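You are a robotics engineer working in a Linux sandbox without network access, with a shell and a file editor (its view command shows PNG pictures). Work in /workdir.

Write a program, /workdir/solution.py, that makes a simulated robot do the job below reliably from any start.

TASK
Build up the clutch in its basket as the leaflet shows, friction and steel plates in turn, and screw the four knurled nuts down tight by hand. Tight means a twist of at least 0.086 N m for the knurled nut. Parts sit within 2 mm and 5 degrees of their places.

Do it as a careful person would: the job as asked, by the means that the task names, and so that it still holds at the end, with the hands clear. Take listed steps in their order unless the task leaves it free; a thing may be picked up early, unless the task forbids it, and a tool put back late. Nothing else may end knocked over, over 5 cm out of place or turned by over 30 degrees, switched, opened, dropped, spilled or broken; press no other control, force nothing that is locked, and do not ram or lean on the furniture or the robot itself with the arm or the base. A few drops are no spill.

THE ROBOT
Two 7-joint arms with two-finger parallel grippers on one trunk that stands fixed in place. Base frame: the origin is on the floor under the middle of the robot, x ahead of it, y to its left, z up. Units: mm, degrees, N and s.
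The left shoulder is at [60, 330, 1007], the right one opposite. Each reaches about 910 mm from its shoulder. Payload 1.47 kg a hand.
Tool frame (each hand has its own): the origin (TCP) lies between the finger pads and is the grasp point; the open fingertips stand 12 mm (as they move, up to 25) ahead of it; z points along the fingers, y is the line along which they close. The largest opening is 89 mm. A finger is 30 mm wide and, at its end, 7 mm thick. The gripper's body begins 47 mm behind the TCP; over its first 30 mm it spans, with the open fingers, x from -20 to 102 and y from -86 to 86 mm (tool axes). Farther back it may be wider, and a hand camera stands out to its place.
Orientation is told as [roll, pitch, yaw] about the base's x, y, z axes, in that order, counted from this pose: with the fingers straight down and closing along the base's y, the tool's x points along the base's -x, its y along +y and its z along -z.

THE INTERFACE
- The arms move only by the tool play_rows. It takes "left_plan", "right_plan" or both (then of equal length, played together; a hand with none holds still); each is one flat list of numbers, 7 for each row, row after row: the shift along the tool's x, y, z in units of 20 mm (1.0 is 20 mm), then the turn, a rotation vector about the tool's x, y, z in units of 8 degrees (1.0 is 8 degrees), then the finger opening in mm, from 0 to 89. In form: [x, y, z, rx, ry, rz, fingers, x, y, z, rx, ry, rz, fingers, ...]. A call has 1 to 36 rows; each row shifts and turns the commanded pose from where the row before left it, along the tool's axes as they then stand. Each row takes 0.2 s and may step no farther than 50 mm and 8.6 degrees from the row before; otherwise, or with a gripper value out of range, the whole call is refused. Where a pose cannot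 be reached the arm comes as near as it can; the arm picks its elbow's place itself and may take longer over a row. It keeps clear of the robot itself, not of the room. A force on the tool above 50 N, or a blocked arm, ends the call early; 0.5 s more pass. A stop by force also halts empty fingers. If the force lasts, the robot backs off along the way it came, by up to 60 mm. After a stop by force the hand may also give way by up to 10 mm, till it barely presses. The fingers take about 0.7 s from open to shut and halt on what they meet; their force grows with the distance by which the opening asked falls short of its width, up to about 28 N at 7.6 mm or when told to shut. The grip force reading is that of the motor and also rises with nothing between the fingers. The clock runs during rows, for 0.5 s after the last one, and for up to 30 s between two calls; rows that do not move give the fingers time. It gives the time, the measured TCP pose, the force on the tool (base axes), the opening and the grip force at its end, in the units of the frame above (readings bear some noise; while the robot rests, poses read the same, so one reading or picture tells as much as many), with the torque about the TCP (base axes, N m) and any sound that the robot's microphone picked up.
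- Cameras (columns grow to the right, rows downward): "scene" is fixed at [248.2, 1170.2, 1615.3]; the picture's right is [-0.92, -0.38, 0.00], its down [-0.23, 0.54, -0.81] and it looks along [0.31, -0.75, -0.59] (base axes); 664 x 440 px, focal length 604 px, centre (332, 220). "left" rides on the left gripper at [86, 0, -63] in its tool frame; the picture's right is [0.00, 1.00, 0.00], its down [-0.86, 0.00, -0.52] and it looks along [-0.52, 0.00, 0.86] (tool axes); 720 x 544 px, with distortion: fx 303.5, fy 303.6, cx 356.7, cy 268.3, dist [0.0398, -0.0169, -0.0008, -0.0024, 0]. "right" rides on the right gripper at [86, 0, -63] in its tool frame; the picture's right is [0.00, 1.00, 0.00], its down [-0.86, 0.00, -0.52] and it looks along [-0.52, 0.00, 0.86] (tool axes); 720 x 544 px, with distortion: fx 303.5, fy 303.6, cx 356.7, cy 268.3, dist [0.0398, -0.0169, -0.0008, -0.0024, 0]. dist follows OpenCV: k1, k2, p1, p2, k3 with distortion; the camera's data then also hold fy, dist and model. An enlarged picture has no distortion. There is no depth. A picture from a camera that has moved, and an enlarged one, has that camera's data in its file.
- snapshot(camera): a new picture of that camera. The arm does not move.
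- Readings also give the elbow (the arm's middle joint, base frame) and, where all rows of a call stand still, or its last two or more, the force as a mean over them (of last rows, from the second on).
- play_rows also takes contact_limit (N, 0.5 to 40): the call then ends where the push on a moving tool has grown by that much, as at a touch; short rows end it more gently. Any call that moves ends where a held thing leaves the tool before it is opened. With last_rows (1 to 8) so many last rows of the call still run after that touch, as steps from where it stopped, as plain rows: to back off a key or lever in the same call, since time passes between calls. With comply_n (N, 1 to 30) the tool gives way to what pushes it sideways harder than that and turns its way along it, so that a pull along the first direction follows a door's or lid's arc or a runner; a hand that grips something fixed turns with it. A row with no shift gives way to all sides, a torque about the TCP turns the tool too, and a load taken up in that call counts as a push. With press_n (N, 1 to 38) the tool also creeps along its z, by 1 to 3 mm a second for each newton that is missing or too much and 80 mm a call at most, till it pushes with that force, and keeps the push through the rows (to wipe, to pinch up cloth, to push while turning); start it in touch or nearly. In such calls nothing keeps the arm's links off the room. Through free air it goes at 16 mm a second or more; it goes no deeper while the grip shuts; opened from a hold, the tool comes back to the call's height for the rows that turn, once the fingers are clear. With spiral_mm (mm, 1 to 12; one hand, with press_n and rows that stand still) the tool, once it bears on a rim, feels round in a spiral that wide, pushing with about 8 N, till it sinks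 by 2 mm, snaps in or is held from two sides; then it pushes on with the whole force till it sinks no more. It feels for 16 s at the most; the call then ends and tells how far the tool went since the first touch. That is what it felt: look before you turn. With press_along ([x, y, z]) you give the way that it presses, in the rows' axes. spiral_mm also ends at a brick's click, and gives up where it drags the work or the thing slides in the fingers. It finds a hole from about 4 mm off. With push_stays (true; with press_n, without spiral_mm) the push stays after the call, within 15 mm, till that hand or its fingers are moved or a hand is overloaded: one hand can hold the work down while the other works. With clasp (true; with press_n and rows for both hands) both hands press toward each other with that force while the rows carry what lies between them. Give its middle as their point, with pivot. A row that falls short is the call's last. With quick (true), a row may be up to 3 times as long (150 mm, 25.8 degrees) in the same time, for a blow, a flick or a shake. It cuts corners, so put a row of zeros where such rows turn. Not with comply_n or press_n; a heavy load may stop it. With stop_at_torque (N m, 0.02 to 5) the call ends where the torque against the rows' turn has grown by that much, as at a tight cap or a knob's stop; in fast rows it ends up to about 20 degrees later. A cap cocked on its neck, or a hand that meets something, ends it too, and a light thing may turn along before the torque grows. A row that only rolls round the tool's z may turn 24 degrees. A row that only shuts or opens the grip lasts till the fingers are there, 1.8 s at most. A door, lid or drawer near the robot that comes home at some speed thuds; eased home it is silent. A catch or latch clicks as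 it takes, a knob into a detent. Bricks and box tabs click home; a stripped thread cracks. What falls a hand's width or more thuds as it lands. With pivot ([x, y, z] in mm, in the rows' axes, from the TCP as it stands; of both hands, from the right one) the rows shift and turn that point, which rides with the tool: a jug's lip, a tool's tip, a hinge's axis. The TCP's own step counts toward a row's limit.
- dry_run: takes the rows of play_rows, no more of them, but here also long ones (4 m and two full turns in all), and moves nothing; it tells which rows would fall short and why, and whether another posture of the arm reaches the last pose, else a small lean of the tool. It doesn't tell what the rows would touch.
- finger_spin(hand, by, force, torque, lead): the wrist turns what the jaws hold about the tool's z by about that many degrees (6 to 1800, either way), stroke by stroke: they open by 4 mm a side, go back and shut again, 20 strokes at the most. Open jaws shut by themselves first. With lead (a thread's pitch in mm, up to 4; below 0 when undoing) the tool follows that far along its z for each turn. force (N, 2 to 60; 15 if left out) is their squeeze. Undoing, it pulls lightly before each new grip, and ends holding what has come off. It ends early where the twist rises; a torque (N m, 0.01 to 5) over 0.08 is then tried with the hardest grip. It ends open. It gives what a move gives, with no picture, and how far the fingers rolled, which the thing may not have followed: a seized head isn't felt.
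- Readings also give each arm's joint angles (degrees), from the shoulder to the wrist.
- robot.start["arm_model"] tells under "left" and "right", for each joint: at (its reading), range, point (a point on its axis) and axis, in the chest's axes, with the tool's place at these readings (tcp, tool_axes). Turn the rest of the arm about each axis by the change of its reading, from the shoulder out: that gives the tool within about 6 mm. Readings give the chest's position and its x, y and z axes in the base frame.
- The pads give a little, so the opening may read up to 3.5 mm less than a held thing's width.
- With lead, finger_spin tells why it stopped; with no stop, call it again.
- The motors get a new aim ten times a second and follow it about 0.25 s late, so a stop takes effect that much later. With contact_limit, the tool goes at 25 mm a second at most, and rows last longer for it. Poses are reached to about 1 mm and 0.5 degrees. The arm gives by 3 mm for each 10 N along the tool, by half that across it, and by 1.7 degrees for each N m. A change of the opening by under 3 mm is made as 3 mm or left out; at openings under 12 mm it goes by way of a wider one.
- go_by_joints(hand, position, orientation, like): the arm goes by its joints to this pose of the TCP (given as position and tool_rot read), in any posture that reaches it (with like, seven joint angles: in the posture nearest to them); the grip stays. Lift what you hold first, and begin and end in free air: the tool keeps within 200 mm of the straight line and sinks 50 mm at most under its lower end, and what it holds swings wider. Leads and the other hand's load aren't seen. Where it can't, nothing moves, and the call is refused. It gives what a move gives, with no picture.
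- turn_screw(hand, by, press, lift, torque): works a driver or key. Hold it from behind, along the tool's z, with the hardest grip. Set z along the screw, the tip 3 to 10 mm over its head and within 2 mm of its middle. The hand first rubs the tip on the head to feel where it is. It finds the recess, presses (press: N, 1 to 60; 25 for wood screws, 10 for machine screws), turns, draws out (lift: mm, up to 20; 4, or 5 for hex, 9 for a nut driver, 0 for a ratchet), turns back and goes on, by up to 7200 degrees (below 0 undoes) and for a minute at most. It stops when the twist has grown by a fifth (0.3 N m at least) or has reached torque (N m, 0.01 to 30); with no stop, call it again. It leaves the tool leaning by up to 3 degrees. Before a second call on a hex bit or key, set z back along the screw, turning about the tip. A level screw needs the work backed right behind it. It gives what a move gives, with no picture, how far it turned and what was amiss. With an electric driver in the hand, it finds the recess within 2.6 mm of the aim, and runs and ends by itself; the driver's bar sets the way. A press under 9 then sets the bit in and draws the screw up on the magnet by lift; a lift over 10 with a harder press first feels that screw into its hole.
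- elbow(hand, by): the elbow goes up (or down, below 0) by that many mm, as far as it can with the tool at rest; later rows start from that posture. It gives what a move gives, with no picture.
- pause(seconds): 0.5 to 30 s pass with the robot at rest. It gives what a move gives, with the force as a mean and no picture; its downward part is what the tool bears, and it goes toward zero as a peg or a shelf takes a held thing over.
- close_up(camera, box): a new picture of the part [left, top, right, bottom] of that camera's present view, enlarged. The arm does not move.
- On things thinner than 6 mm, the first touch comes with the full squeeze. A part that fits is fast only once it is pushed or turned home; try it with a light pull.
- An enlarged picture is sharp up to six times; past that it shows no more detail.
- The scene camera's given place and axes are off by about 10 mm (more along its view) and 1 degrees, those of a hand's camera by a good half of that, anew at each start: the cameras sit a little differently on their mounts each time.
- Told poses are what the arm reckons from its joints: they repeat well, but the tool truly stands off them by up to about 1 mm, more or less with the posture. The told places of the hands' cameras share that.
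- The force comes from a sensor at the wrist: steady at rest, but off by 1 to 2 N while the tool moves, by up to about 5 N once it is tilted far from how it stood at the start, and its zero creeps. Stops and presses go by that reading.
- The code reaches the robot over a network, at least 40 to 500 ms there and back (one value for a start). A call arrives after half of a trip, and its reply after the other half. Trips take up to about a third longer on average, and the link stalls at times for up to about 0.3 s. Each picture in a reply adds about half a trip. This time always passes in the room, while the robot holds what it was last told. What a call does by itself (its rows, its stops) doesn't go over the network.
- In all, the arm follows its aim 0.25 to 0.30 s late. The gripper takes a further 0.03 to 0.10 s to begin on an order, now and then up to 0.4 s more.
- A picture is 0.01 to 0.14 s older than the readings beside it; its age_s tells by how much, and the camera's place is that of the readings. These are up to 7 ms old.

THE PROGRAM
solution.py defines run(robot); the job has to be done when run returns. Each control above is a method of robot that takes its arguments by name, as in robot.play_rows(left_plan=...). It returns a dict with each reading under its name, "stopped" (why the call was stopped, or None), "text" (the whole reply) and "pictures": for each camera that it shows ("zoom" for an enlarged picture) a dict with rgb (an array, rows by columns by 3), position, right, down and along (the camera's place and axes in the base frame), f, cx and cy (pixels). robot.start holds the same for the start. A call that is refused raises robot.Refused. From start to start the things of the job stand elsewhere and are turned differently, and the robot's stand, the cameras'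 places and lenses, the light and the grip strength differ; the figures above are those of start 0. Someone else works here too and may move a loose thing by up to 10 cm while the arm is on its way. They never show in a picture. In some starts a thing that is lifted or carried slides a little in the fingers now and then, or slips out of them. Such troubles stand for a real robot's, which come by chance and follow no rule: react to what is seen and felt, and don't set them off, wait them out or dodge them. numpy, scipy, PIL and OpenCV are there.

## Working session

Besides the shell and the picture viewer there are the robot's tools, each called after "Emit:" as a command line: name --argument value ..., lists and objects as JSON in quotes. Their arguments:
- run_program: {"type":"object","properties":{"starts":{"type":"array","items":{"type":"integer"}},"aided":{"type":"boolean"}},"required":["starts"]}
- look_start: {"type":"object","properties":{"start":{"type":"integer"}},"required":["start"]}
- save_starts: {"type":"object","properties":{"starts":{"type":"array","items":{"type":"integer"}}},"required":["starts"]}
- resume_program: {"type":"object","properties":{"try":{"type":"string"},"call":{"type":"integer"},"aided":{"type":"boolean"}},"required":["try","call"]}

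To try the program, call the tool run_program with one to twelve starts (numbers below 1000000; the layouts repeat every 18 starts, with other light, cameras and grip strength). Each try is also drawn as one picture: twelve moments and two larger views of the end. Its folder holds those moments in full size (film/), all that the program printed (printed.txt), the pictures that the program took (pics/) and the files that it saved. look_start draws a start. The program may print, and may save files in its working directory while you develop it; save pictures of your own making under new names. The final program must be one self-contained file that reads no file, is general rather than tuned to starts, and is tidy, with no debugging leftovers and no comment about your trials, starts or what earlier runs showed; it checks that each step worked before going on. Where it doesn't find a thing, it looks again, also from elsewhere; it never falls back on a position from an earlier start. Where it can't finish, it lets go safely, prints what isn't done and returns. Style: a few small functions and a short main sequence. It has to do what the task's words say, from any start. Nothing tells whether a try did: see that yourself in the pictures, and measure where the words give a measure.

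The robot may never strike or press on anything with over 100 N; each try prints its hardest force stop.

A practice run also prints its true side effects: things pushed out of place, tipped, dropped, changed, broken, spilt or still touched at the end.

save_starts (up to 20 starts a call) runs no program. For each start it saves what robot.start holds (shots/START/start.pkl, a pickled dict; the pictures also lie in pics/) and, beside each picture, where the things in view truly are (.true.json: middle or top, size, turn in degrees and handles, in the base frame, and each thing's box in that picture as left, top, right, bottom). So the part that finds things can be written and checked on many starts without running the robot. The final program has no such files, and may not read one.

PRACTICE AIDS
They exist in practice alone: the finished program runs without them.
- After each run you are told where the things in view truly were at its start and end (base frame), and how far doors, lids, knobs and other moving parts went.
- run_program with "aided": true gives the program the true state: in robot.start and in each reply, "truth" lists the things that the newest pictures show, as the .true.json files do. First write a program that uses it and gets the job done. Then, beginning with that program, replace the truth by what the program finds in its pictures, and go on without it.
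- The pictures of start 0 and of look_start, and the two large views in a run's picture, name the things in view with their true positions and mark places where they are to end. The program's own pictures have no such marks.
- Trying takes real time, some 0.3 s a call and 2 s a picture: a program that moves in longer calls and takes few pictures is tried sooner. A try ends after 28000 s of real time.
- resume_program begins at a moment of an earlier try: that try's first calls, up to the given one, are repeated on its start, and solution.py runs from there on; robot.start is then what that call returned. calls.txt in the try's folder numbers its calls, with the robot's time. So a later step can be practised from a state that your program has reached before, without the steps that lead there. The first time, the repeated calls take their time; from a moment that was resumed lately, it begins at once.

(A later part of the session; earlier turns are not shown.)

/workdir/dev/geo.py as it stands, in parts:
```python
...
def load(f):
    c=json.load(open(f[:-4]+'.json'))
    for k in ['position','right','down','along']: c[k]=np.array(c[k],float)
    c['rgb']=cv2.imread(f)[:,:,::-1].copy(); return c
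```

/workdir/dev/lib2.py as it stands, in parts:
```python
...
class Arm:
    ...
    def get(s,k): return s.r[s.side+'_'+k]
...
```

```bash
cd /workdir; ls; ls dev runs; cat dev/lib2.py
```

```text
dev
pics
runs
shots
solution.py
start0
dev:
ba.py
c1.py
cal1.py
dims.py
dims2.py
ef.py
fing.py
geo.py
lay.py
lay2.py
leaf.png
lib0.py
lib1.py
lib2.py
m_left0.png
m_left1.png
m_scene0.png
m_scene1.png
mont.py
o.png
p1.png
p2.png
prof.py
prof2.py
prof3.py
rack.py
s2.png
sh.py
show.png
show.py
t1.py
t10.py
t2.py
t3.py
t4.py
t5.py
t6.py
t7.py
t8.py
t9.py

runs:
002_start1
003_start0
004_start0
005_start0
006_start0
007_start0
008_start0
009_start0
010_start0
011_start0
012_start0
013_start0
014_start0
015_start0
016_start0
017_start0
018_start0
019_start0
020_start0
021_start0
import numpy as np, cv2, pickle, json
from scipy.spatial.transform import Rotation as Rot
np.set_printoptions(precision=2,suppress=True,linewidth=170)
R0=np.diag([-1.,1,-1]); Z=np.array([0,0,1.])
def rpy(r,p,y): return Rot.from_euler('xyz',[r,p,y],degrees=True).as_matrix()@R0
def lean(az,th): return rpy(0,th,180+az)
def rv(v): return Rot.from_rotvec(v,degrees=True).as_matrix()
def rz(a): return rv([0,0,a])
def T(p=(0,0,0),R=np.eye(3)):
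    M=np.eye(4); M[:3,:3]=R; M[:3,3]=p; return M
inv=np.linalg.inv
def at(x,y,z,yaw=0): return T((x,y,z),rz(yaw))
def vec(M): return np.r_[M[:3,3],Rot.from_matrix(M[:3,:3]).as_rotvec(degrees=True)]
def up(M,d): return T(Z*d)@M
def tip(w): return 24.4-54.7+np.sqrt(54.7**2-((w-18)/2)**2)
MOUNT={'left':[2.71,-7.89,0.21,-0.39,0.35,0.51],'right':[-0.38,-1.25,4.59,-0.76,0.14,-0.33]}
class View:
    def __init__(s,c,mount):
        u,_,vt=np.linalg.svd(np.column_stack([c['right'],c['down'],c['along']]))
        s.told=T(c['position'],u@vt); s.mount(mount); s.f=c['f']; s.c=np.array([c['cx'],c['cy']]); s.rgb=c['rgb']
        s.im=cv2.GaussianBlur(np.sqrt(s.rgb.astype(np.float32))*16,(0,0),.8)
    def mount(s,m): s.pose=s.told@T(m[:3],rv(m[3:6])); return s
    def proj(s,P):
        q=(P-s.pose[:3,3])@s.pose[:3,:3]; return s.c+s.f*q[...,:2]/q[...,2:]
def arc(r,z,a0=0,a1=360,n=40,c=(0,0)):
    a=np.radians(a0+(np.arange(n)+.5)*(a1-a0)/n); return np.stack([c[0]+r*np.cos(a),c[1]+r*np.sin(a),z+0*a,-np.sin(a),np.cos(a),0*a],-1)
def line(p,q,n=3):
    p,q=np.array(p,float),np.array(q,float); L=np.linalg.norm(q-p)
    return np.c_[p+(q-p)*((np.arange(n)+.5)/n)[:,None],np.tile((q-p)/L,(n,1))]
def place(E,M): return np.c_[E[:,:3]@M[:3,:3].T+M[:3,3],E[:,3:]@M[:3,:3].T]
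def around(n,*E,a0=0):
    E=np.vstack(E); return np.vstack([place(E,at(0,0,0,a0+360*i/n)) for i in range(n)])
def tooth(r0,r1,w,z,n=3): return np.vstack([line((r1,-w*.85,z),(r1,w*.85,z),n+1),line((r0,w,z),(r1,w,z),n),line((r0,-w,z),(r1,-w,z),n)])
M_FR=around(8,arc(40.7,3,0,45,12),arc(51.5,3,9,36,8),tooth(52,57.5,6.45,3,4))
M_ST=around(12,arc(50.9,2,0,30,10),arc(39.9,2,-6,6,3),place(tooth(39.3,36.8,5.25,2),at(0,0,0,15)))
M_HUB=np.vstack([arc(50.9,3.4,n=100),arc(32.15,21.2,n=80),arc(12.6,21.2),around(12,arc(35.5,21.2,7,23,4),tooth(36,39.5,1.26,21.2,2)),around(4,arc(1.95,57.7,n=12,c=(25,0)),a0=45)])
M_PP=np.vstack([arc(51.1,3.9,n=100),around(4,arc(31.6,3.9,11,30,6),arc(31.6,3.9,60,79,6)),arc(11.5,22),around(4,arc(4.9,5.1,n=16,c=(25,0)),arc(8.3,5.1,n=20,c=(25,0)),a0=45)])
M_BK=around(8,arc(53.8,30,10,35,8),arc(56.6,30,10,35,8),arc(52.3,28.3,10,35,8))
M_SH=np.vstack([arc(4,20,n=20),around(4,arc(6.25,20,20,70,5),tooth(6.5,9.5,1.2,20,2))])
M_NUT=np.vstack([arc(7.8,14),arc(3.25,14,n=24)])
M_SP=np.vstack([arc(7.25,24),arc(5.06,24,n=28)])
M_LI=arc(7.3,25)
def find_edges(c,E,reach):
    uv=c.proj(E[:,:3]); t=c.proj(E[:,:3]+.1*E[:,3:])-uv; t/=np.linalg.norm(t,axis=1)[:,None]+1e-9
    n=np.c_[-t[:,1],t[:,0]]; s=np.arange(-np.ceil(reach)-2,np.ceil(reach)+2.1,.5)
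    pr=0
    for k in (-2,0,2):
        q=(uv[:,None]+k*t[:,None]+s[None,:,None]*n[:,None]).astype(np.float32)
        pr=pr+cv2.remap(c.im,q[...,0],q[...,1],cv2.INTER_LINEAR,borderMode=cv2.BORDER_REPLICATE)/3
    g=np.linalg.norm(pr[:,2:]-pr[:,:-2],axis=-1); s=s[1:-1]
    pk=(g[:,1:-1]>=g[:,2:])&(g[:,1:-1]>g[:,:-2])
    sc=pk*(g[:,1:-1]/(g[:,1:-1]+10))*np.exp(-.5*(s[1:-1]/reach*1.5)**2)
    j=sc.argmax(1)+1; i=np.arange(len(j)); a,b,d=g[i,j-1],g[i,j],g[i,j+1]
    off=s[j]+.5*np.clip(.5*(a-d)/np.minimum(a-2*b+d,-1e-6),-.5,.5)
    h,w=c.im.shape[:2]; ok=(uv[:,0]>3)&(uv[:,0]<w-4)&(uv[:,1]>3)&(uv[:,1]<h-4)&(sc.max(1)>0)
    return uv+off[:,None]*n,n,ok*np.clip((b-2)/8,0,1)
def solve(fn,x,reaches,prior):
    x=np.array(x,float); x0=x.copy(); Pm=np.diag(1/np.array(prior,float)**2)
    for reach in reaches:
        obs=[find_edges(c,E,reach) for c,E in fn(x)]
        res=lambda x:np.concatenate([((c.proj(E[:,:3])-u)*n).sum(1) for (c,E),(u,n,w) in zip(fn(x),obs)])
        w0=np.concatenate([o[2] for o in obs]); r=res(x)
        J=np.column_stack([(res(x+1e-3*e)-r)/1e-3 for e in np.eye(len(x))]); dx=np.zeros(len(x))
        for it in range(6):
            w=w0/(1+((r+J@dx)/max(reach/4,.4))**2)
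            dx=-np.linalg.solve(J.T@(w[:,None]*J)+Pm,J.T@(w*r)+Pm@(x-x0))
        x=x+dx
    return x,((abs(res(x))<1.2)*w0).mean()
FLAT=[5,5,.02,.01,.01,5]; FREE=[5,5,5,5,5,5]; ROUND=[5,5,.01,.01,.01,.01]
def fit(views,E,M,prior=FLAT,reaches=(12,8,6,4,3,2,2)):
    pose=lambda x:M@T(x[:3],rv(x[3:]))
    x,s=solve(lambda x:[(v,place(E,pose(x))) for v in views],np.zeros(6),reaches,prior)
    return pose(x),s
def draw(c,E,name=None):
    im=c.rgb[:,:,::-1].copy()
    for u in c.proj(E[:,:3]): cv2.circle(im,tuple((u*16).astype(int)),12,(0,0,255),-1,cv2.LINE_AA,4)
    if name: cv2.imwrite(name+'.png',im)
    return im
class Arm:
    def __init__(s,robot,side):
        s.robot=robot; s.side=side; s.r=robot.start if 'left_position' in robot.start else robot.pause(seconds=.5); s.grip=89. if s.get('grip_force')<5 and s.get('gripper_width')>85 else (0. if s.get('grip_force')>5 else s.get('gripper_width')); s.aim=s.pose
    @property
    def pose(s): return T(s.r[s.side+'_position'],rpy(*s.r[s.side+'_tool_rot']))
    def get(s,k): return s.r[s.side+'_'+k]
    def path(s,poses,settle=0,**k):
        rows=[]; a0=s.aim
        for M in poses:
            if isinstance(M,tuple): M,s.grip=M
            d=vec(inv(s.aim)@M); d=np.r_[d[:3].round(1),d[3:].round(2)]; rows.append([*(d/[20,20,20,8,8,8]),s.grip]); s.aim=s.aim@T(d[:3],rv(d[3:]))
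        rows+=[[0]*6+[s.grip]]*settle
        for i in range(0,len(rows),36):
            s.r=s.robot.play_rows(**{s.side+'_plan':[float(x) for r in rows[i:i+36] for x in r]},**k)
            if s.r['stopped']:
                print('STOP',s.r['stopped'][:60]); 
                c=[M[0] if isinstance(M,tuple) else M for M in poses]; c=[a0]+c
                c=[a@T(vec(inv(a)@b)[:3]*t,rv(vec(inv(a)@b)[3:]*t)) for a,b in zip(c,c[1:]) for t in np.linspace(0,1,21)] or [a0]
                s.aim=min(c,key=lambda M:np.linalg.norm(vec(inv(M)@s.pose))); break
        return s.r
    def sync(s,k=.4):
        d=vec(inv(s.aim)@s.pose)*k; s.aim=s.aim@T(d[:3],rv(d[3:]))
    def exact(s,M,tol=.45,tries=4,**k):
        for i in range(tries):
            s.go(M,settle=3,**k); e=vec(inv(M)@s.pose)
            if np.linalg.norm(e[:3])<tol*1.5 and np.linalg.norm(e[3:])<.5: break
            s.sync(.6)
        print('  exact',i,e)
    def go(s,M,grip=None,step=40,ang=8,n=None,settle=2,**k):
        if grip is not None: s.grip=grip
        d=vec(inv(s.aim)@M)
        n=n or int(max(1,np.ceil(np.linalg.norm(d[:3])/step),np.ceil(np.linalg.norm(d[3:])/ang)))
        return s.path([s.aim@T(d[:3]*i/n,rv(d[3:]*i/n)) for i in range(1,n+1)],settle,**k)
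    def jaws(s,w,n=3): s.grip=w; return s.path([],n)
    def st(s,tag=''): print(tag,s.pose[:3,3],'err',vec(s.pose)[:3]-vec(s.aim)[:3],vec(s.pose@inv(s.aim))[3:],'F',s.get('force'),s.get('moment'),'w',s.get('gripper_width'),s.get('grip_force'),'J',np.round(s.get('joint angles')).astype(int),s.r['clock'])
    def look(s,Q,size,name=None):
        m=MOUNT[s.side]; C=s.pose@T([86,0,-63],np.array([[0,-.855,-.518],[1,0,0],[0,-.518,.855]]))@T(m[:3],rv(m[3:]))
        q=(np.array(Q)-C[:3,3])@C[:3,:3]; u=[357,268]+303.5*q[:2]/q[2]; h=min(size/2/q[2]*303,271); u=np.clip(u,[1.32*h,h],[720-1.32*h,544-h])
        r=s.robot.close_up(camera=s.side,box=[u[0]-1.32*h,u[1]-h,u[0]+1.32*h,u[1]+h])
        if name: save(name,{**s.r,**r})
        return View(r['pictures']['zoom'],m)
    def see(s,E,M,size,name,prior=FLAT,**k):
        v=s.look((M@np.r_[E[:,:3].mean(0),1])[:3],size,name); N,sc=fit([v],E,M,prior,**k); draw(v,place(E,N),name)
        print('  see',name,vec(N),'moved',vec(inv(M)@N),round(sc,2)); return N
def save(name,r): pickle.dump(r,open(name+'.pkl','wb'))
def scene(A,Q,name,h=44):
    u=View(A.robot.start['pictures']['scene'] if 'scene' in A.robot.start.get('pictures',{}) else A.robot.snapshot(camera='scene')['pictures']['scene'],np.zeros(6)).proj(np.array(Q,float))
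    r=A.robot.close_up(camera='scene',box=[u[0]-1.5*h,u[1]-h,u[0]+1.5*h,u[1]+h]); cv2.imwrite(name+'.png',r['pictures']['zoom']['rgb'][:,:,::-1])
def tool(G,az,th,zt):
    """tool pose with tool point (0,0,zt) at G"""
    R=lean(az,th); return T(np.array(G)-R[:,2]*zt,R)
def yaw(M): return np.degrees(np.arctan2(M[1,0],M[0,0]))
def wrap(a,p): return (a+p/2)%p-p/2
def unit(a): return np.array([np.cos(np.radians(a)),np.sin(np.radians(a)),0])
def take_plate(A,E,P,direction,th,rmid,tag):
    az=wrap(direction-90,180); s=np.sin(np.radians(th))
    A.go(up(A.aim,max(0,880-A.aim[2,3])),settle=0)
    A.go(tool(P[:3,3]+Z*120+unit(direction)*rmid*.5,az,max(th,10),0),grip=23,settle=3)
    P=A.see(E,P,150,tag+'a',[5,5,5,.01,.01,5]); P[2,3]=749
    G=tool(P[:3,3]+unit(direction)*rmid-Z*min(2.5+8*s,7.8-15*s),az,th,tip(15))
    A.go(up(G,25)); A.go(G,step=8,settle=3); A.st('at'); A.jaws(0,3); A.st('gripped')
    hold=inv(A.pose)@P
    A.go(up(G,20),step=8,settle=0); A.go(up(G,105),step=25)
    return inv(A.pose)@A.see(E,A.pose@hold,150,tag+'b',FREE)
def drop_plate(L,E,hold,B,period,z,tag):
    N=L.pose@hold; d=L.pose[:2,3]-N[:2,3]; cur=np.degrees(np.arctan2(d[1],d[0]))
    turn=(180-cur)%360 if wrap(cur,360)>0 else -(cur-180)%-360
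    turn=wrap(180-cur,360)
    goal=B@at(0,0,0,round((yaw(N)+turn-yaw(B))/period)*period)
    L.go(up(goal,75)@inv(hold),step=30,settle=3); L.st('hover')
    hold=inv(L.pose)@L.see(E,L.pose@hold,150,tag+'c',FREE)
    L.go(up(goal,70)@inv(hold),settle=0)
    L.go(up(goal,32)@inv(hold),step=5,contact_limit=4); L.st('down'); print(vec(inv(goal)@L.pose@hold))
    L.see(E,L.pose@hold,150,tag+'d',FREE)
    L.jaws(L.get('gripper_width')+5,3); L.st('open'); L.go(up(L.aim,50),step=20)
    L.see(E,up(goal,z),150,tag+'e',FREE); scene(L,[785,160,800],tag+'f')
def relay_plate(R,E,hold,spot,rackdir,tag):
    N=R.pose@hold
    goal=at(*spot,749,yaw(N))
    R.go(up(goal,60)@inv(hold),step=30,settle=2)
    hold=inv(R.pose)@R.see(E,R.pose@hold,150,tag+'r',FREE)
    R.go(up(goal,12)@inv(hold),settle=0); R.go(up(goal,-1)@inv(hold),step=4,contact_limit=3); R.st('relay down')
    R.jaws(24,3); R.go(up(R.aim,100),step=25); R.go(T([560,-330,950],lean(0,0))); return goal
def clearance(G,w,P):
    q=(P-G[:3,3])@G[:3,:3]; q=np.c_[abs(q[:,0]),abs(q[:,1])-w/2,tip(w)-q[:,2]]
    return min(np.linalg.norm(np.maximum(0,np.maximum(np.array(lo)-q,q-hi)),axis=1).min() for lo,hi in (([0,0,0],[15,6.3,38]),([0,6.3,7.5],[7,12.3,45])))
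def studs(H,z0=21): return place(around(4,line((25,0,z0),(25,0,58),30),a0=45),H)[:,:3]
SH={'left':np.array([60,330,1007.]),'right':np.array([60,-330,1007.])}
def slack(G,side):
    z=G[:3,2]; w=G[:3,3]-247*z-SH[side]; u=w-(w@z)*z
    return 648.9-np.linalg.norm(w-76*u/np.linalg.norm(u))
def take_round(A,E,P,h,depth,dia,az,th,tag,size=50,prior=[5,5,.5,.01,.01,.01],opening=10,off=0):
    A.go(up(A.aim,max(0,880-A.aim[2,3])),settle=0)
    A.go(tool(P[:3,3]+Z*(h+60),az,th,24),grip=dia+opening,settle=3); A.sync()
    z=P[2,3]; P=A.see(E,P,size,tag+'a',prior,reaches=(24,16,12,8,6,4,3,2)); P[2,3]=z
    G=tool(P[:3,3]+Z*(h-depth),az,th,tip(dia))@T((-off,0,0))
    A.exact(up(G,20)); A.go(G,step=8,settle=3); A.st('at'); A.jaws(0,3); A.st('gripped')
    hold=inv(A.pose)@P; print('hold',vec(hold)); hold[1,3]=0
    A.go(up(G,25),step=8,settle=0); A.go(up(G,100),step=25)
    return hold
```

```bash
cd /workdir; for i in 2 3 4 5 6 7 8 9 10; do echo "#### t$i"; cat dev/t$i.py; done | head -400; cat dev/cal1.py dev/rack.py dev/sh.py
```

```text
#### t2
def run(robot):
    L=Arm(robot,'left'); 
    B=at(785.3,159.1,776,-.7)
    L.go(up(L.aim,20))
    F=at(602,371,749,18); th=10
    L.go(tool([602,371,880],-4,th,0),grip=30,settle=3)
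    F=L.see(M_FR,F,150,'f0',[5,5,5,.01,.01,5])
    az=-4; side=rz(az)@[0,1,0]
    G=tool(np.r_[F[:2,3],745]+side*46,az,th,tip(15))
    L.go(up(G,30)); L.go(G,step=10,settle=3); L.st('at'); L.jaws(0,4); L.st('gripped')
    hold=inv(L.pose)@F
    hold=inv(L.pose)@L.see(M_FR,L.pose@hold,150,'f1',FREE)
    L.go(up(G,20),step=8); L.st('lift'); L.go(up(G,105),step=20)
    hold=inv(L.pose)@L.see(M_FR,L.pose@hold,150,'f2',FREE)
    k=wrap(yaw(L.pose@hold)-yaw(L.pose)-13+0.7,45)
    goal=B@at(0,0,0,round((yaw(L.pose@hold)-yaw(L.pose)-13)/45)*45)
    L.go(up(goal,75)@inv(hold),step=25,settle=3); L.st('hover')
    hold=inv(L.pose)@L.see(M_FR,L.pose@hold,150,'f3',FREE)
    L.go(up(goal,42)@inv(hold),step=10,settle=3); L.st('hover2'); print(vec(inv(goal)@L.pose@hold))
    L.go(up(L.aim,-10),step=2,contact_limit=3); L.st('down'); print(vec(inv(goal)@L.pose@hold))
    L.see(M_FR,L.pose@hold,150,'f4',FREE); scene(L,[785,160,800],'s0')
    L.jaws(25,3); scene(L,[785,160,800],'s1'); L.go(up(L.aim,50),step=20)
    L.go(tool([785,160,880],-13,20,0),grip=89,settle=3)
    L.see(M_FR,up(goal,3.4),150,'f5',FREE); scene(L,[785,160,800],'s2')
#### t3
def run(robot):
    L=Arm(robot,'left'); 
    B=at(785.3,159.1,776,-.7)
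    hold=inv(L.pose)@L.see(M_FR,up(B,42),150,'f3',FREE)
    L.go(B@at(*OFF)@inv(hold),step=10,settle=3); print(vec(inv(B)@L.pose@hold))
    L.jaws(25,3); L.go(up(L.aim,50),step=20)
    L.go(tool([785,160,880],-13,20,0),grip=89,settle=3)
    L.see(M_FR,up(B,3.4),150,'f5',FREE); scene(L,[785,160,800],'s2')
#### t4
def run(robot):
    L=Arm(robot,'left'); R=Arm(robot,'right')
    B=at(785.3,159.1,776,-.7)
    R.go(T([520,-300,1050],rpy(0,0,-85))); R.go(T([560,-330,950],lean(0,0)))
    h=take_plate(L,M_ST,at(618,-57,749,0),83,0,42.7,'s1'); drop_plate(L,M_ST,h,B,30,6.4,'s1')
    h=take_plate(L,M_FR,at(612,508,749,19),86,0,45.5,'f2'); drop_plate(L,M_FR,h,B,45,8.4,'f2')
    h=take_plate(R,M_ST,at(602,-196,749,14),-97,0,42.7,'s2r'); P=relay_plate(R,M_ST,h,(618,-57),83,'s2r')
    h=take_plate(L,M_ST,P,83,0,42.7,'s2'); drop_plate(L,M_ST,h,B,30,11.4,'s2')
    h=take_plate(L,M_FR,at(746,359,749,19),-94,0,45.5,'f3'); drop_plate(L,M_FR,h,B,45,13.4,'f3')
    h=take_plate(R,M_ST,at(761,-74,749,28),-97,14,42.7,'s3r'); P=relay_plate(R,M_ST,h,(618,-57),83,'s3r')
    h=take_plate(L,M_ST,P,83,0,42.7,'s3'); drop_plate(L,M_ST,h,B,30,16.4,'s3')
    h=take_plate(L,M_FR,at(755,499,749,19),-94,10,45.5,'f4'); drop_plate(L,M_FR,h,B,45,18.4,'f4')
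    L.go(up(L.aim,1))
#### t5
def take_round(A,E,P,h,depth,dia,az,th,tag,size=50,prior=[5,5,.5,.01,.01,.01],opening=10,off=0):
    A.go(up(A.aim,max(0,880-A.aim[2,3])),settle=0)
    A.go(tool(P[:3,3]+Z*(h+60),az,th,24),grip=dia+opening,settle=3); A.sync()
    z=P[2,3]; P=A.see(E,P,size,tag+'a',prior,reaches=(24,16,12,8,6,4,3,2)); P[2,3]=z
    G=tool(P[:3,3]+Z*(h-depth),az,th,tip(dia))@T((-off,0,0))
    A.exact(up(G,20)); A.go(G,step=8,settle=3); A.st('at'); A.jaws(0,3); A.st('gripped')
    hold=inv(A.pose)@P; print('hold',vec(hold)); hold[1,3]=0
    A.go(up(G,25),step=8,settle=0); A.go(up(G,100),step=25)
    return hold
def run(robot):
    L=Arm(robot,'left'); R=Arm(robot,'right')
    B=at(785.3,159.1,776,-.7)
    L.exact(tool([785,160,880],-45,12,0),grip=40)
    H=L.see(M_HUB[100:],B,150,'hub',[5,5,5,.01,.01,5])
    h=take_round(L,M_LI,at(653.5,82.5,742.3),25,5,16,-45,8,'l',off=10.5)
    L.see(M_LI,L.pose@h,50,'lb',[3,3,3,.5,.5,.01])
    goal=at(*H[:2,3],797-16,yaw(L.pose@h))
    L.exact(up(goal,62)@inv(h),step=30); 
    L.see(M_LI,L.pose@h,50,'lc',[3,3,3,.5,.5,.01])
    L.exact(up(goal,45)@inv(h)); L.go(up(L.aim,-47),step=4,contact_limit=4); L.st('down'); print(vec(inv(goal)@L.pose@h))
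    L.look([785,160,810],80,'ld'); L.jaws(21,3); L.st('open'); L.go(up(L.aim,50),step=15); L.see(M_LI,goal,80,'le',[3,3,3,.01,.01,.01])
    h=take_round(R,M_PP,at(743.5,-213.5,749,3.8),22,10,25,5,8,'pr',150,[5,5,5,.01,.01,5],20)
    h=inv(R.pose)@R.see(M_PP,R.pose@h,150,'prb',FREE)
    goal=at(618,-57,749,0)
    R.go(up(goal,60)@inv(h),step=30); R.exact(up(goal,12)@inv(h)); R.go(up(R.aim,-13),step=4,contact_limit=3); R.st('relay down')
    R.jaws(40,3); R.go(up(R.aim,100),step=25); R.go(T([560,-330,950],lean(0,0)))
    h=take_round(L,M_PP,goal,22,9,25,-45,8,'p',150,[5,5,5,.01,.01,5],20,off=11)
    h=inv(L.pose)@L.see(M_PP,L.pose@h,150,'pb',FREE)
    goal=up(H,21.5)
    L.go(up(goal,60)@inv(h),step=30); L.sync()
    h=inv(L.pose)@L.see(M_PP,L.pose@h,150,'pc',FREE)
    L.exact(up(goal,43)@inv(h)); L.go(up(L.aim,-44),step=3,contact_limit=4); L.st('down'); print(vec(inv(goal)@L.pose@h))
    L.see(M_PP,L.pose@h,150,'pd',FREE); L.jaws(29,3); L.st('open'); L.go(up(L.aim,50),step=15); L.see(M_PP,goal,150,'pe',FREE); scene(L,[785,160,800],'pf')
    for i,(p,a) in enumerate((((697.5,44),-45),((697,83.5),45),((695.5,124),-135),((654.5,43),135))):
        h=take_round(L,M_SP,at(*p,757.6),24,9,14.5,-13,16,f'sp{i}')
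        L.see(M_SP,L.pose@h,50,f'sp{i}b',[3,3,3,2,2,.01])
        goal=H@at(*unit(a)[:2]*25,26.6); goal[:3,:3]=rz(yaw(L.pose@h))
        L.go(up(goal,50)@inv(h),step=30); L.exact(up(goal,36)@inv(h)); L.go(up(L.aim,-28),step=4,contact_limit=3); L.st('down'); print(vec(inv(goal)@L.pose@h))
        L.jaws(21,3); L.go(up(L.aim,50),step=15); L.see(M_SP,goal,80,f'sp{i}e',[3,3,3,.01,.01,.01])
    scene(L,[785,160,800],'spf'); L.go(up(L.aim,1))
#### t6
def run(robot):
    L=Arm(robot,'left')
    L.exact(tool([785,160,880],-13,16,0),grip=40)
    S=np.array([767.7,176.8,834]); th=8
    S=L.see(arc(1.95,0,n=20),T(S),40,'stud',[3,3,.2,.01,.01,.01])[:3,3]
    h=take_round(L,M_NUT,at(607,121,758),14,7,16,20,th,'n')
    L.see(M_NUT,L.pose@h,50,'nb',[3,3,3,2,2,.01])
    goal=at(*S,yaw(L.pose@h))
    L.go(up(goal,20)@inv(h),step=30); L.exact(up(goal,4)@inv(h)); L.look(S,60,'n0')
    L.go(up(L.aim,-10),step=1,contact_limit=3); L.st('down'); print(vec(inv(goal)@L.pose@h),L.r['text'])
    L.look(S,60,'n1'); scene(L,S,'n2',25)
    for k in range(6):
        a0=L.aim; L.path([T(S)@at(0,0,-.25*i/12,-7.5*i)@T(-S)@a0 for i in range(1,13)],3); L.st('turned')
        L.jaws(22,3); N=L.see(M_NUT,at(*S),50,f'n{k+3}',[.3,.3,5,1,1,.01],reaches=(40,30,20,12,8,5,3,2))
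        a0=L.aim; L.path([T(S)@at(0,0,0,7.5*i)@T(-S)@a0 for i in range(1,13)],2); L.jaws(0,3); L.st('regrip')
    L.jaws(22,3); scene(L,S,'n9',25); L.jaws(22,1)
#### t7
def run(robot):
    R=Arm(robot,'right')
    for row in ([.004,0,0,0,0,0],[.014,0,0,0,0,0],[0,.016,0,0,0,0],[0,0,.0024,0,0,0],[0,0,0,0,0,.004],[0,0,0,0,0,.014],[0,0,0,0,0,.034],[.2,0,0,0,0,.3]):
        a=R.pose; R.r=robot.play_rows(right_plan=(row+[40])*33+([0]*6+[40])*3); M=np.eye(4)
        for i in range(33): M=M@T(np.array(row[:3])*20,rv(np.array(row[3:])*8))
        print(row,vec(inv(a)@R.pose),vec(M))
    L=Arm(robot,'left'); L.r=R.r
    S=np.array([767.8,176.6,838.])
    L.exact(tool(S,-13,4,tip(16)),grip=24); L.st('at')
    for i in range(3):
        L.r=robot.finger_spin(hand='left',by=360,lead=1.0,torque=.12); print(L.r['text'][L.r['text'].index('chest axes'):]); L.aim=L.pose; L.st('spun'); print([k for k in L.r if not k.startswith('right')])
        L.see(M_NUT,at(*S[:2],L.pose[2,3]-32),50,f'n{i}',[.3,.3,5,1,1,.01],reaches=(40,30,20,12,8,5,3,2))
    scene(L,S,'n9',25)
#### t8
def run(robot):
    R=Arm(robot,'right'); L=Arm(robot,'left')
    R.go(T(R.aim[:3,3],lean(45,0)),settle=3)
    for row in ([.003,0,0,0,0,0],[0,0,0,0,0,.0005],[0,0,0,0,0,.0018]):
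        a=R.pose
        for k in range(1 if row[0] else 3): R.r=robot.play_rows(right_plan=(row+[40])*33+([0]*6+[40])*3)
        print(row,vec(inv(a)@R.pose))
    S=np.array([767.8,176.6,838.])
    for i in range(6):
        L.r=robot.finger_spin(hand='left',by=360,lead=1.0,torque=.12); print(L.r['text'][L.r['text'].index('chest axes')+60:]); L.aim=L.pose; L.st('spun')
        L.see(M_NUT,at(*S[:2],L.pose[2,3]-34),50,f'n{i}',[.3,.3,5,1,1,.01],reaches=(20,12,8,5,3,2))
        if L.r['stopped'] or L.r['fingers rolled']<350: break
    scene(L,S,'n9',25)
#### t9
def run(robot):
    L=Arm(robot,'left')
    S=np.array([767.8,176.7,834.5]); th=18
    def tw():
        F=np.array(L.get('force')); M=np.array(L.get('moment'))+np.cross((L.pose[:3,3]-S)/1000,F); return F,M
    L.go(up(L.aim,15))
    for k in range(4):
        L.exact(tool(S,30,th,tip(16)),grip=23); print('open',*tw()); L.jaws(0,3); print('grip',*tw(),L.get('gripper_width'))
        for i in range(1,11):
            L.go(tool(S,30-8*i,th,tip(16)),n=1,ang=9,settle=2); print(k,8*i,round(yaw(L.pose),1),*tw(),L.get('gripper_width'),L.r['text'].split('chest axes')[1][60:].strip())
        L.jaws(23,3); print('rel',*tw())
        print([ (t['centre'],t['yaw']) for t in robot.snapshot(camera='left')['truth'] if t['name']=='knurled nut' and t['centre'][2]>800])
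#### t10
import time
def run(robot):
    L=Arm(robot,'left'); t0=time.time()
    S=np.array([767.8,176.7,833.5])
    def nut(): return [t['yaw'] for t in robot.snapshot(camera='left')['truth'] if t['name']=='knurled nut' and t['centre'][2]>800]
    def pose(az): 
        M=tool(S,-13,3,tip(16)); return T(S)@at(0,0,0,az)@T(-S)@M
    def mz(): return round(L.get('moment')[2]+np.cross((L.pose[:3,3]-S)/1000,L.get('force'))[2],3)
    L.exact(pose(30),grip=23); print(time.time()-t0)
    for tq in (.02,.03):
        L.go(pose(30),settle=1); L.go(pose(-30),ang=5,settle=0,stop_at_torque=tq); print('open',tq,round(yaw(L.pose)+13),mz())
    for tq in (.04,.06,.07,.08,.09,.1,.11,.12,.14,.16):
        for k in range(3):
            L.go(pose(30),grip=23,settle=1); b=mz(); L.jaws(0,2); L.go(pose(-30),ang=5,settle=0,stop_at_torque=tq); st=L.r['stopped']; m=mz(); a=round(30-13-yaw(L.pose)); L.jaws(23,2)
            print('tq',tq,'turned',a,'stop',bool(st),'mz',round(m-b,3),'nut',nut(),round(time.time()-t0),L.r['clock'])
            if st or tq>.085: break
    L.go(pose(0))
    for tq in (.15,.25):
        L.r=robot.finger_spin(hand='left',by=180,lead=1.0,torque=tq,force=60); print(L.r['text'][L.r['text'].index('chest axes')+60:],nut(),round(time.time()-t0),L.r['clock'])
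from ef import *
np.set_printoptions(precision=2,suppress=True,linewidth=150)
C=[prep(get('runs/007_start0',f'f{i}')) for i in range(8)]
def fr(ri,ro,rt,w):
    return around(8,arc(ri,0,0,45,ds=3)[:10],arc(ro,0,9,36,ds=3)[:7],line((rt,-w+1,0),(rt,w-1,0),n=5),line((ro+1,w,0),(rt-1,w,0),n=3),line((ro+1,-w,0),(rt-1,-w,0),n=3))
def fr(ri,ro,rt,w):
    A=lambda r,a0,a1,n:(lambda a:np.stack([r*np.cos(a),r*np.sin(a),0*a,-np.sin(a),np.cos(a),0*a],-1))(np.radians(np.linspace(a0,a1,n)))
    return around(8,A(ri,2,43,10),A(ro,9,36,7),line((rt,-w+1,0),(rt,w-1,0),n=5),line((ro+1,w,0),(rt-1,w,0),n=3),line((ro+1,-w,0),(rt-1,-w,0),n=3))
# per view poses first
d0=np.array([0.17,0.37,6.3,1.62,0.89,0.79])
def fn(x): 
    E=place(fr(*x[10:14]),x[6:9],rz(x[9])); return [(fix(c,x[:6]),E) for c in C]
x=solve(fn,[*d0,602,371,752,18,39.5,50.5,56.5,6.2],[16,16,12,12,8,8,5,5,3,3,2,2],verbose=True); print(x)
for c,E in fn(x):
    y=solve(lambda y:[(c,place(fr(*x[10:14]),y[:3],rz(y[3])))],x[6:10],[4,3,2,2]); print(y-x[6:10])
sheet([draw(c,E) for c,E in fn(x)][:6],3)
import sys; sys.path.insert(0,'dev')
from lib2 import *
C=[View(pickle.load(open(f'runs/007_start0/f{i}.pkl','rb'))['pictures']['zoom'],MOUNT['left']) for i in range(8)]+[View(pickle.load(open(f'runs/011_start0/f0.pkl','rb'))['pictures']['zoom'],MOUNT['left'])]
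def model(a,b,e,c0,c1,zc,zr):
    return np.vstack([line((-20,s*a,zr),(20,s*a,zr),12) for s in(1,-1)]+[line((-12,s*b,zr),(12,s*b,zr),12) for s in(1,-1)]+[line((52,s*b,zr),(62,s*b,zr),6) for s in(1,-1)]+[line((-e,s*24,zr),(-e,s*32,zr),4) for s in(1,-1)]+[line((c,-18,zc),(c,18,zc),12) for c in (c0,c1)])
fn=lambda x:[(c,place(model(*x[3:]),at(x[0],x[1],749,x[2]))) for c in C]
x,s=solve(fn,[602,370.5,86,22,32,57,64,76,-2,0],(10,8,6,4,3,2),[.1,1,2]+[3]*7); print(x,s)
cv2.imwrite('dev/o.png',np.hstack([draw(c,E)[:540] for c,E in fn(x)[-3:]]))
import sys,cv2,numpy as np,os,pickle
run=sys.argv[1]; cols=int(sys.argv[2]); ims=[]
for n in sys.argv[3:]:
    if os.path.exists(f'{run}/{n}.png'): a=cv2.imread(f'{run}/{n}.png')
    else:
        r=pickle.load(open(f'{run}/{n}.pkl','rb')); p=r['pictures']; a=(p.get('zoom') or list(p.values())[0])['rgb'][:,:,::-1]
    im=np.zeros((546,720,3),np.uint8); a=a[:546,:720]; im[:a.shape[0],:a.shape[1]]=a
    cv2.putText(im,n,(5,20),0,.7,(0,0,255),2); ims.append(im)
while len(ims)%cols: ims.append(ims[0]*0)
im=np.vstack([np.hstack(ims[i:i+cols]) for i in range(0,len(ims),cols)])
if im.shape[1]>1700: im=cv2.resize(im,None,fx=1700/im.shape[1],fy=1700/im.shape[1],interpolation=cv2.INTER_AREA)
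cv2.imwrite('dev/show.png',im)
```

```bash
cd /workdir; ls shots/0 shots/0/pics; python3 -c "
import json,glob
for f in glob.glob('shots/0/pics/*left*.true.json'):
    d=json.load(open(f)); 
    for t in (d if isinstance(d,list) else d.get('things',d)): print(t)
"; nproc; free -g
```

```text
shots/0:
pics
start.pkl

shots/0/pics:
000_left.json
000_left.png
000_left.true.json
000_right.json
000_right.png
000_right.true.json
000_scene.json
000_scene.png
000_scene.true.json
{'name': 'clutch hub', 'centre': [611.0, 217.0, 769.0], 'size': [103.0, 103.0, 58.0], 'yaw': -83.0, 'tilt': 0, 'foot_top_z': [740.0, 798.0], 'box': [352, 276, 425, 346]}
{'name': 'friction plate', 'centre': [602.0, 371.0, 751.0], 'size': [115.0, 115.0, 3.0], 'yaw': -72.0, 'tilt': 0, 'foot_top_z': [749.0, 752.0], 'box': [457, 268, 546, 335]}
{'name': 'steel plate', 'centre': [618.0, -57.0, 750.0], 'size': [102.0, 102.0, 2.0], 'yaw': -90.0, 'tilt': 0, 'foot_top_z': [749.0, 751.0], 'box': [151, 286, 230, 343]}
{'name': 'friction plate', 'centre': [612.0, 510.0, 751.0], 'size': [115.0, 115.0, 3.0], 'yaw': -72.0, 'tilt': 0, 'foot_top_z': [749.0, 752.0], 'box': [555, 274, 647, 340]}
{'name': 'steel plate', 'centre': [602.0, -196.0, 750.0], 'size': [102.0, 102.0, 2.0], 'yaw': -76.0, 'tilt': 0, 'foot_top_z': [749.0, 751.0], 'box': [37, 276, 124, 336]}
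{'name': 'friction plate', 'centre': [745.0, 360.0, 751.0], 'size': [115.0, 115.0, 3.0], 'yaw': -72.0, 'tilt': 0, 'foot_top_z': [749.0, 752.0], 'box': [436, 348, 500, 396]}
{'name': 'steel plate', 'centre': [761.0, -74.0, 750.0], 'size': [102.0, 102.0, 2.0], 'yaw': -62.0, 'tilt': 0, 'foot_top_z': [749.0, 751.0], 'box': [171, 362, 238, 403]}
{'name': 'friction plate', 'centre': [756.0, 500.0, 751.0], 'size': [115.0, 115.0, 3.0], 'yaw': -72.0, 'tilt': 0, 'foot_top_z': [749.0, 752.0], 'box': [520, 353, 596, 400]}
{'name': 'pressure plate', 'centre': [745.0, -213.0, 760.0], 'size': [102.0, 102.0, 22.0], 'yaw': -87.0, 'tilt': 0, 'foot_top_z': [749.0, 771.0], 'box': [75, 355, 148, 401]}
{'name': 'clutch lifter', 'centre': [653.0, 83.0, 755.0], 'size': [16.0, 16.0, 25.0], 'yaw': -88.0, 'tilt': 0, 'foot_top_z': [742.0, 767.0], 'box': [288, 333, 301, 345]}
{'name': 'clutch spring', 'centre': [654.0, 43.0, 770.0], 'size': [15.0, 15.0, 24.0], 'yaw': -88.0, 'tilt': 0, 'foot_top_z': [758.0, 782.0], 'box': [257, 334, 272, 354]}
{'name': 'clutch spring', 'centre': [695.0, 124.0, 770.0], 'size': [15.0, 15.0, 24.0], 'yaw': -88.0, 'tilt': 0, 'foot_top_z': [758.0, 782.0], 'box': [319, 354, 330, 373]}
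{'name': 'clutch spring', 'centre': [697.0, 84.0, 770.0], 'size': [15.0, 15.0, 24.0], 'yaw': -88.0, 'tilt': 0, 'foot_top_z': [758.0, 782.0], 'box': [291, 355, 304, 374]}
{'name': 'clutch spring', 'centre': [698.0, 44.0, 770.0], 'size': [15.0, 15.0, 24.0], 'yaw': -88.0, 'tilt': 0, 'foot_top_z': [758.0, 782.0], 'box': [264, 356, 277, 375]}
{'name': 'knurled nut', 'centre': [607.0, 121.0, 765.0], 'size': [17.0, 17.0, 14.0], 'yaw': -178.0, 'tilt': 0, 'foot_top_z': [758.0, 772.0], 'box': [313, 307, 326, 323]}
{'name': 'knurled nut', 'centre': [609.0, 81.0, 765.0], 'size': [17.0, 17.0, 14.0], 'yaw': -178.0, 'tilt': 0, 'foot_top_z': [758.0, 772.0], 'box': [283, 308, 297, 324]}
2
               total        used        free      shared  buff/cache   available
Mem:               3           0           3           0           0           3
Swap:              0           0           0
```

View /workdir/start0/pics/000_left.png

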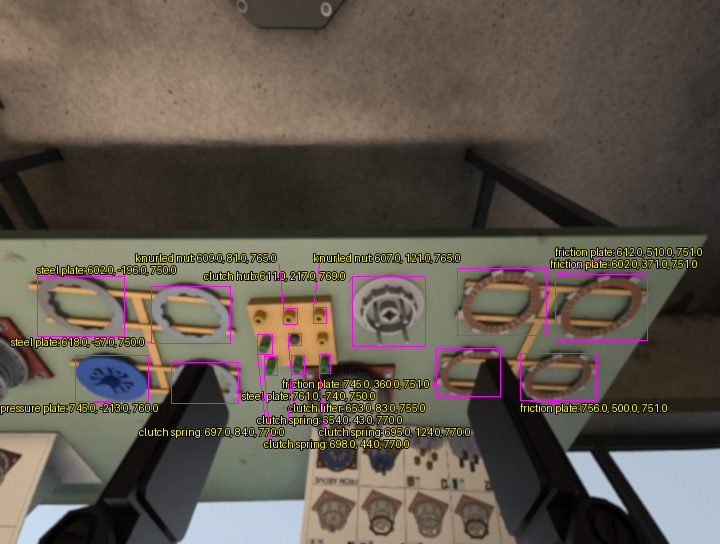

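View /workdir/start0/pics/000_scene.png

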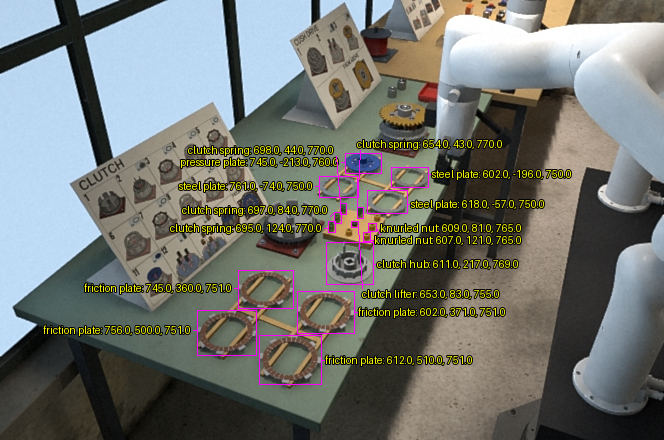

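```bash
cd /workdir; cat dev/t1.py; ls runs/010_start0 runs/016_start0 runs/017_start0 runs/006_start0; python3 dev/sh.py runs/016_start0 3 hub pra sp0a sp0b sp3e spf
```

```text
def run(robot):
    L=Arm(robot,'left')
    L.go(T([520,330,1050],rpy(0,0,85))); L.go(T([600,300,1000],lean(-13,0)))
    B=at(785,159.7,777)
    L.go(tool([785,160,880],-45,12,0),settle=3); L.st('over basket')
    B=L.see(np.vstack([M_BK,M_SH]),B,150,'b0',[5,5,5,.01,.01,5])
    H=at(611.5,216.5,740,6.8)
    L.go(tool([611.5,216.5,880],-38,12,0),grip=75,settle=3); L.st('over hub')
    H=L.see(M_HUB,H,150,'h0',[5,5,5,.01,.01,5])
    G=tool(H[:3,3]+Z*46,yaw(H)-45,12,7)
    L.go(up(G,50)); L.go(G,step=15,settle=3); L.st('at hub'); L.jaws(0,5); L.st('gripped')
    hold=inv(L.pose)@H
    L.go(up(G,20),step=8); L.st('lift'); L.go(up(G,90),step=20)
    hold=inv(L.pose)@L.see(M_HUB,L.pose@hold,150,'h1',FREE)
    L.go(up(B,45)@inv(hold),step=25,settle=3); L.st('hover')
    hold=inv(L.pose)@L.see(M_HUB,L.pose@hold,150,'h2',FREE)
    L.go(up(B,36)@inv(hold),settle=3); L.st('hover2'); print(vec(inv(B)@L.pose@hold))
    L.go(up(B,-3)@inv(hold),step=3,contact_limit=6); L.st('down'); print(vec(inv(B)@L.pose@hold))
    L.see(M_HUB,L.pose@hold,150,'h3',FREE)
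    L.jaws(66,3); L.go(up(L.aim,70),step=20)
    L.see(M_HUB,B,150,'h4',FREE); scene(L,[785,160,800],'s0')
runs/006_start0:
b0.pkl
b1.pkl
b2.pkl
b3.pkl
b4.pkl
b5.pkl
b6.pkl
b7.pkl
calls.txt
f0.pkl
f1.pkl
f2.pkl
f3.pkl
f4.pkl
film
film.png
h0.pkl
h1.pkl
h2.pkl
h3.pkl
h4.pkl
h5.pkl
k0.pkl
k1.pkl
k2.pkl
k3.pkl
k4.pkl
n0.pkl
n1.pkl
p0.pkl
p1.pkl
p2.pkl
p3.pkl
p4.pkl
pics
printed.txt
s0.pkl
s1.pkl
s2.pkl
s3.pkl
s4.pkl
solution.py
sp0.pkl
sp1.pkl
t0.pkl
t1.pkl
t2.pkl
t3.pkl
t4.pkl

runs/010_start0:
b0.pkl
b0.png
calls.txt
film
film.png
h0.pkl
h0.png
h1.pkl
h1.png
h2.pkl
h2.png
h3.pkl
h3.png
h4.pkl
h4.png
pics
printed.txt
s0.png
solution.py

runs/016_start0:
calls.txt
film
film.png
hub.pkl
hub.png
la.pkl
la.png
lb.pkl
lb.png
lc.pkl
lc.png
ld.pkl
le.pkl
le.png
pa.pkl
pa.png
pb.pkl
pb.png
pc.pkl
pc.png
pd.pkl
pd.png
pe.pkl
pe.png
pf.png
pics
pra.pkl
pra.png
prb.pkl
prb.png
printed.txt
solution.py
sp0a.pkl
sp0a.png
sp0b.pkl
sp0b.png
sp0e.pkl
sp0e.png
sp1a.pkl
sp1a.png
sp1b.pkl
sp1b.png
sp1e.pkl
sp1e.png
sp2a.pkl
sp2a.png
sp2b.pkl
sp2b.png
sp2e.pkl
sp2e.png
sp3a.pkl
sp3a.png
sp3b.pkl
sp3b.png
sp3e.pkl
sp3e.png
spf.png

runs/017_start0:
calls.txt
film
film.png
n0.pkl
n1.pkl
n2.png
n3.pkl
n3.png
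n4.pkl
n4.png
n5.pkl
n5.png
n6.pkl
n6.png
n7.pkl
n7.png
n8.pkl
n8.png
n9.png
na.pkl
na.png
nb.pkl
nb.png
pics
printed.txt
solution.py
stud.pkl
stud.png
```

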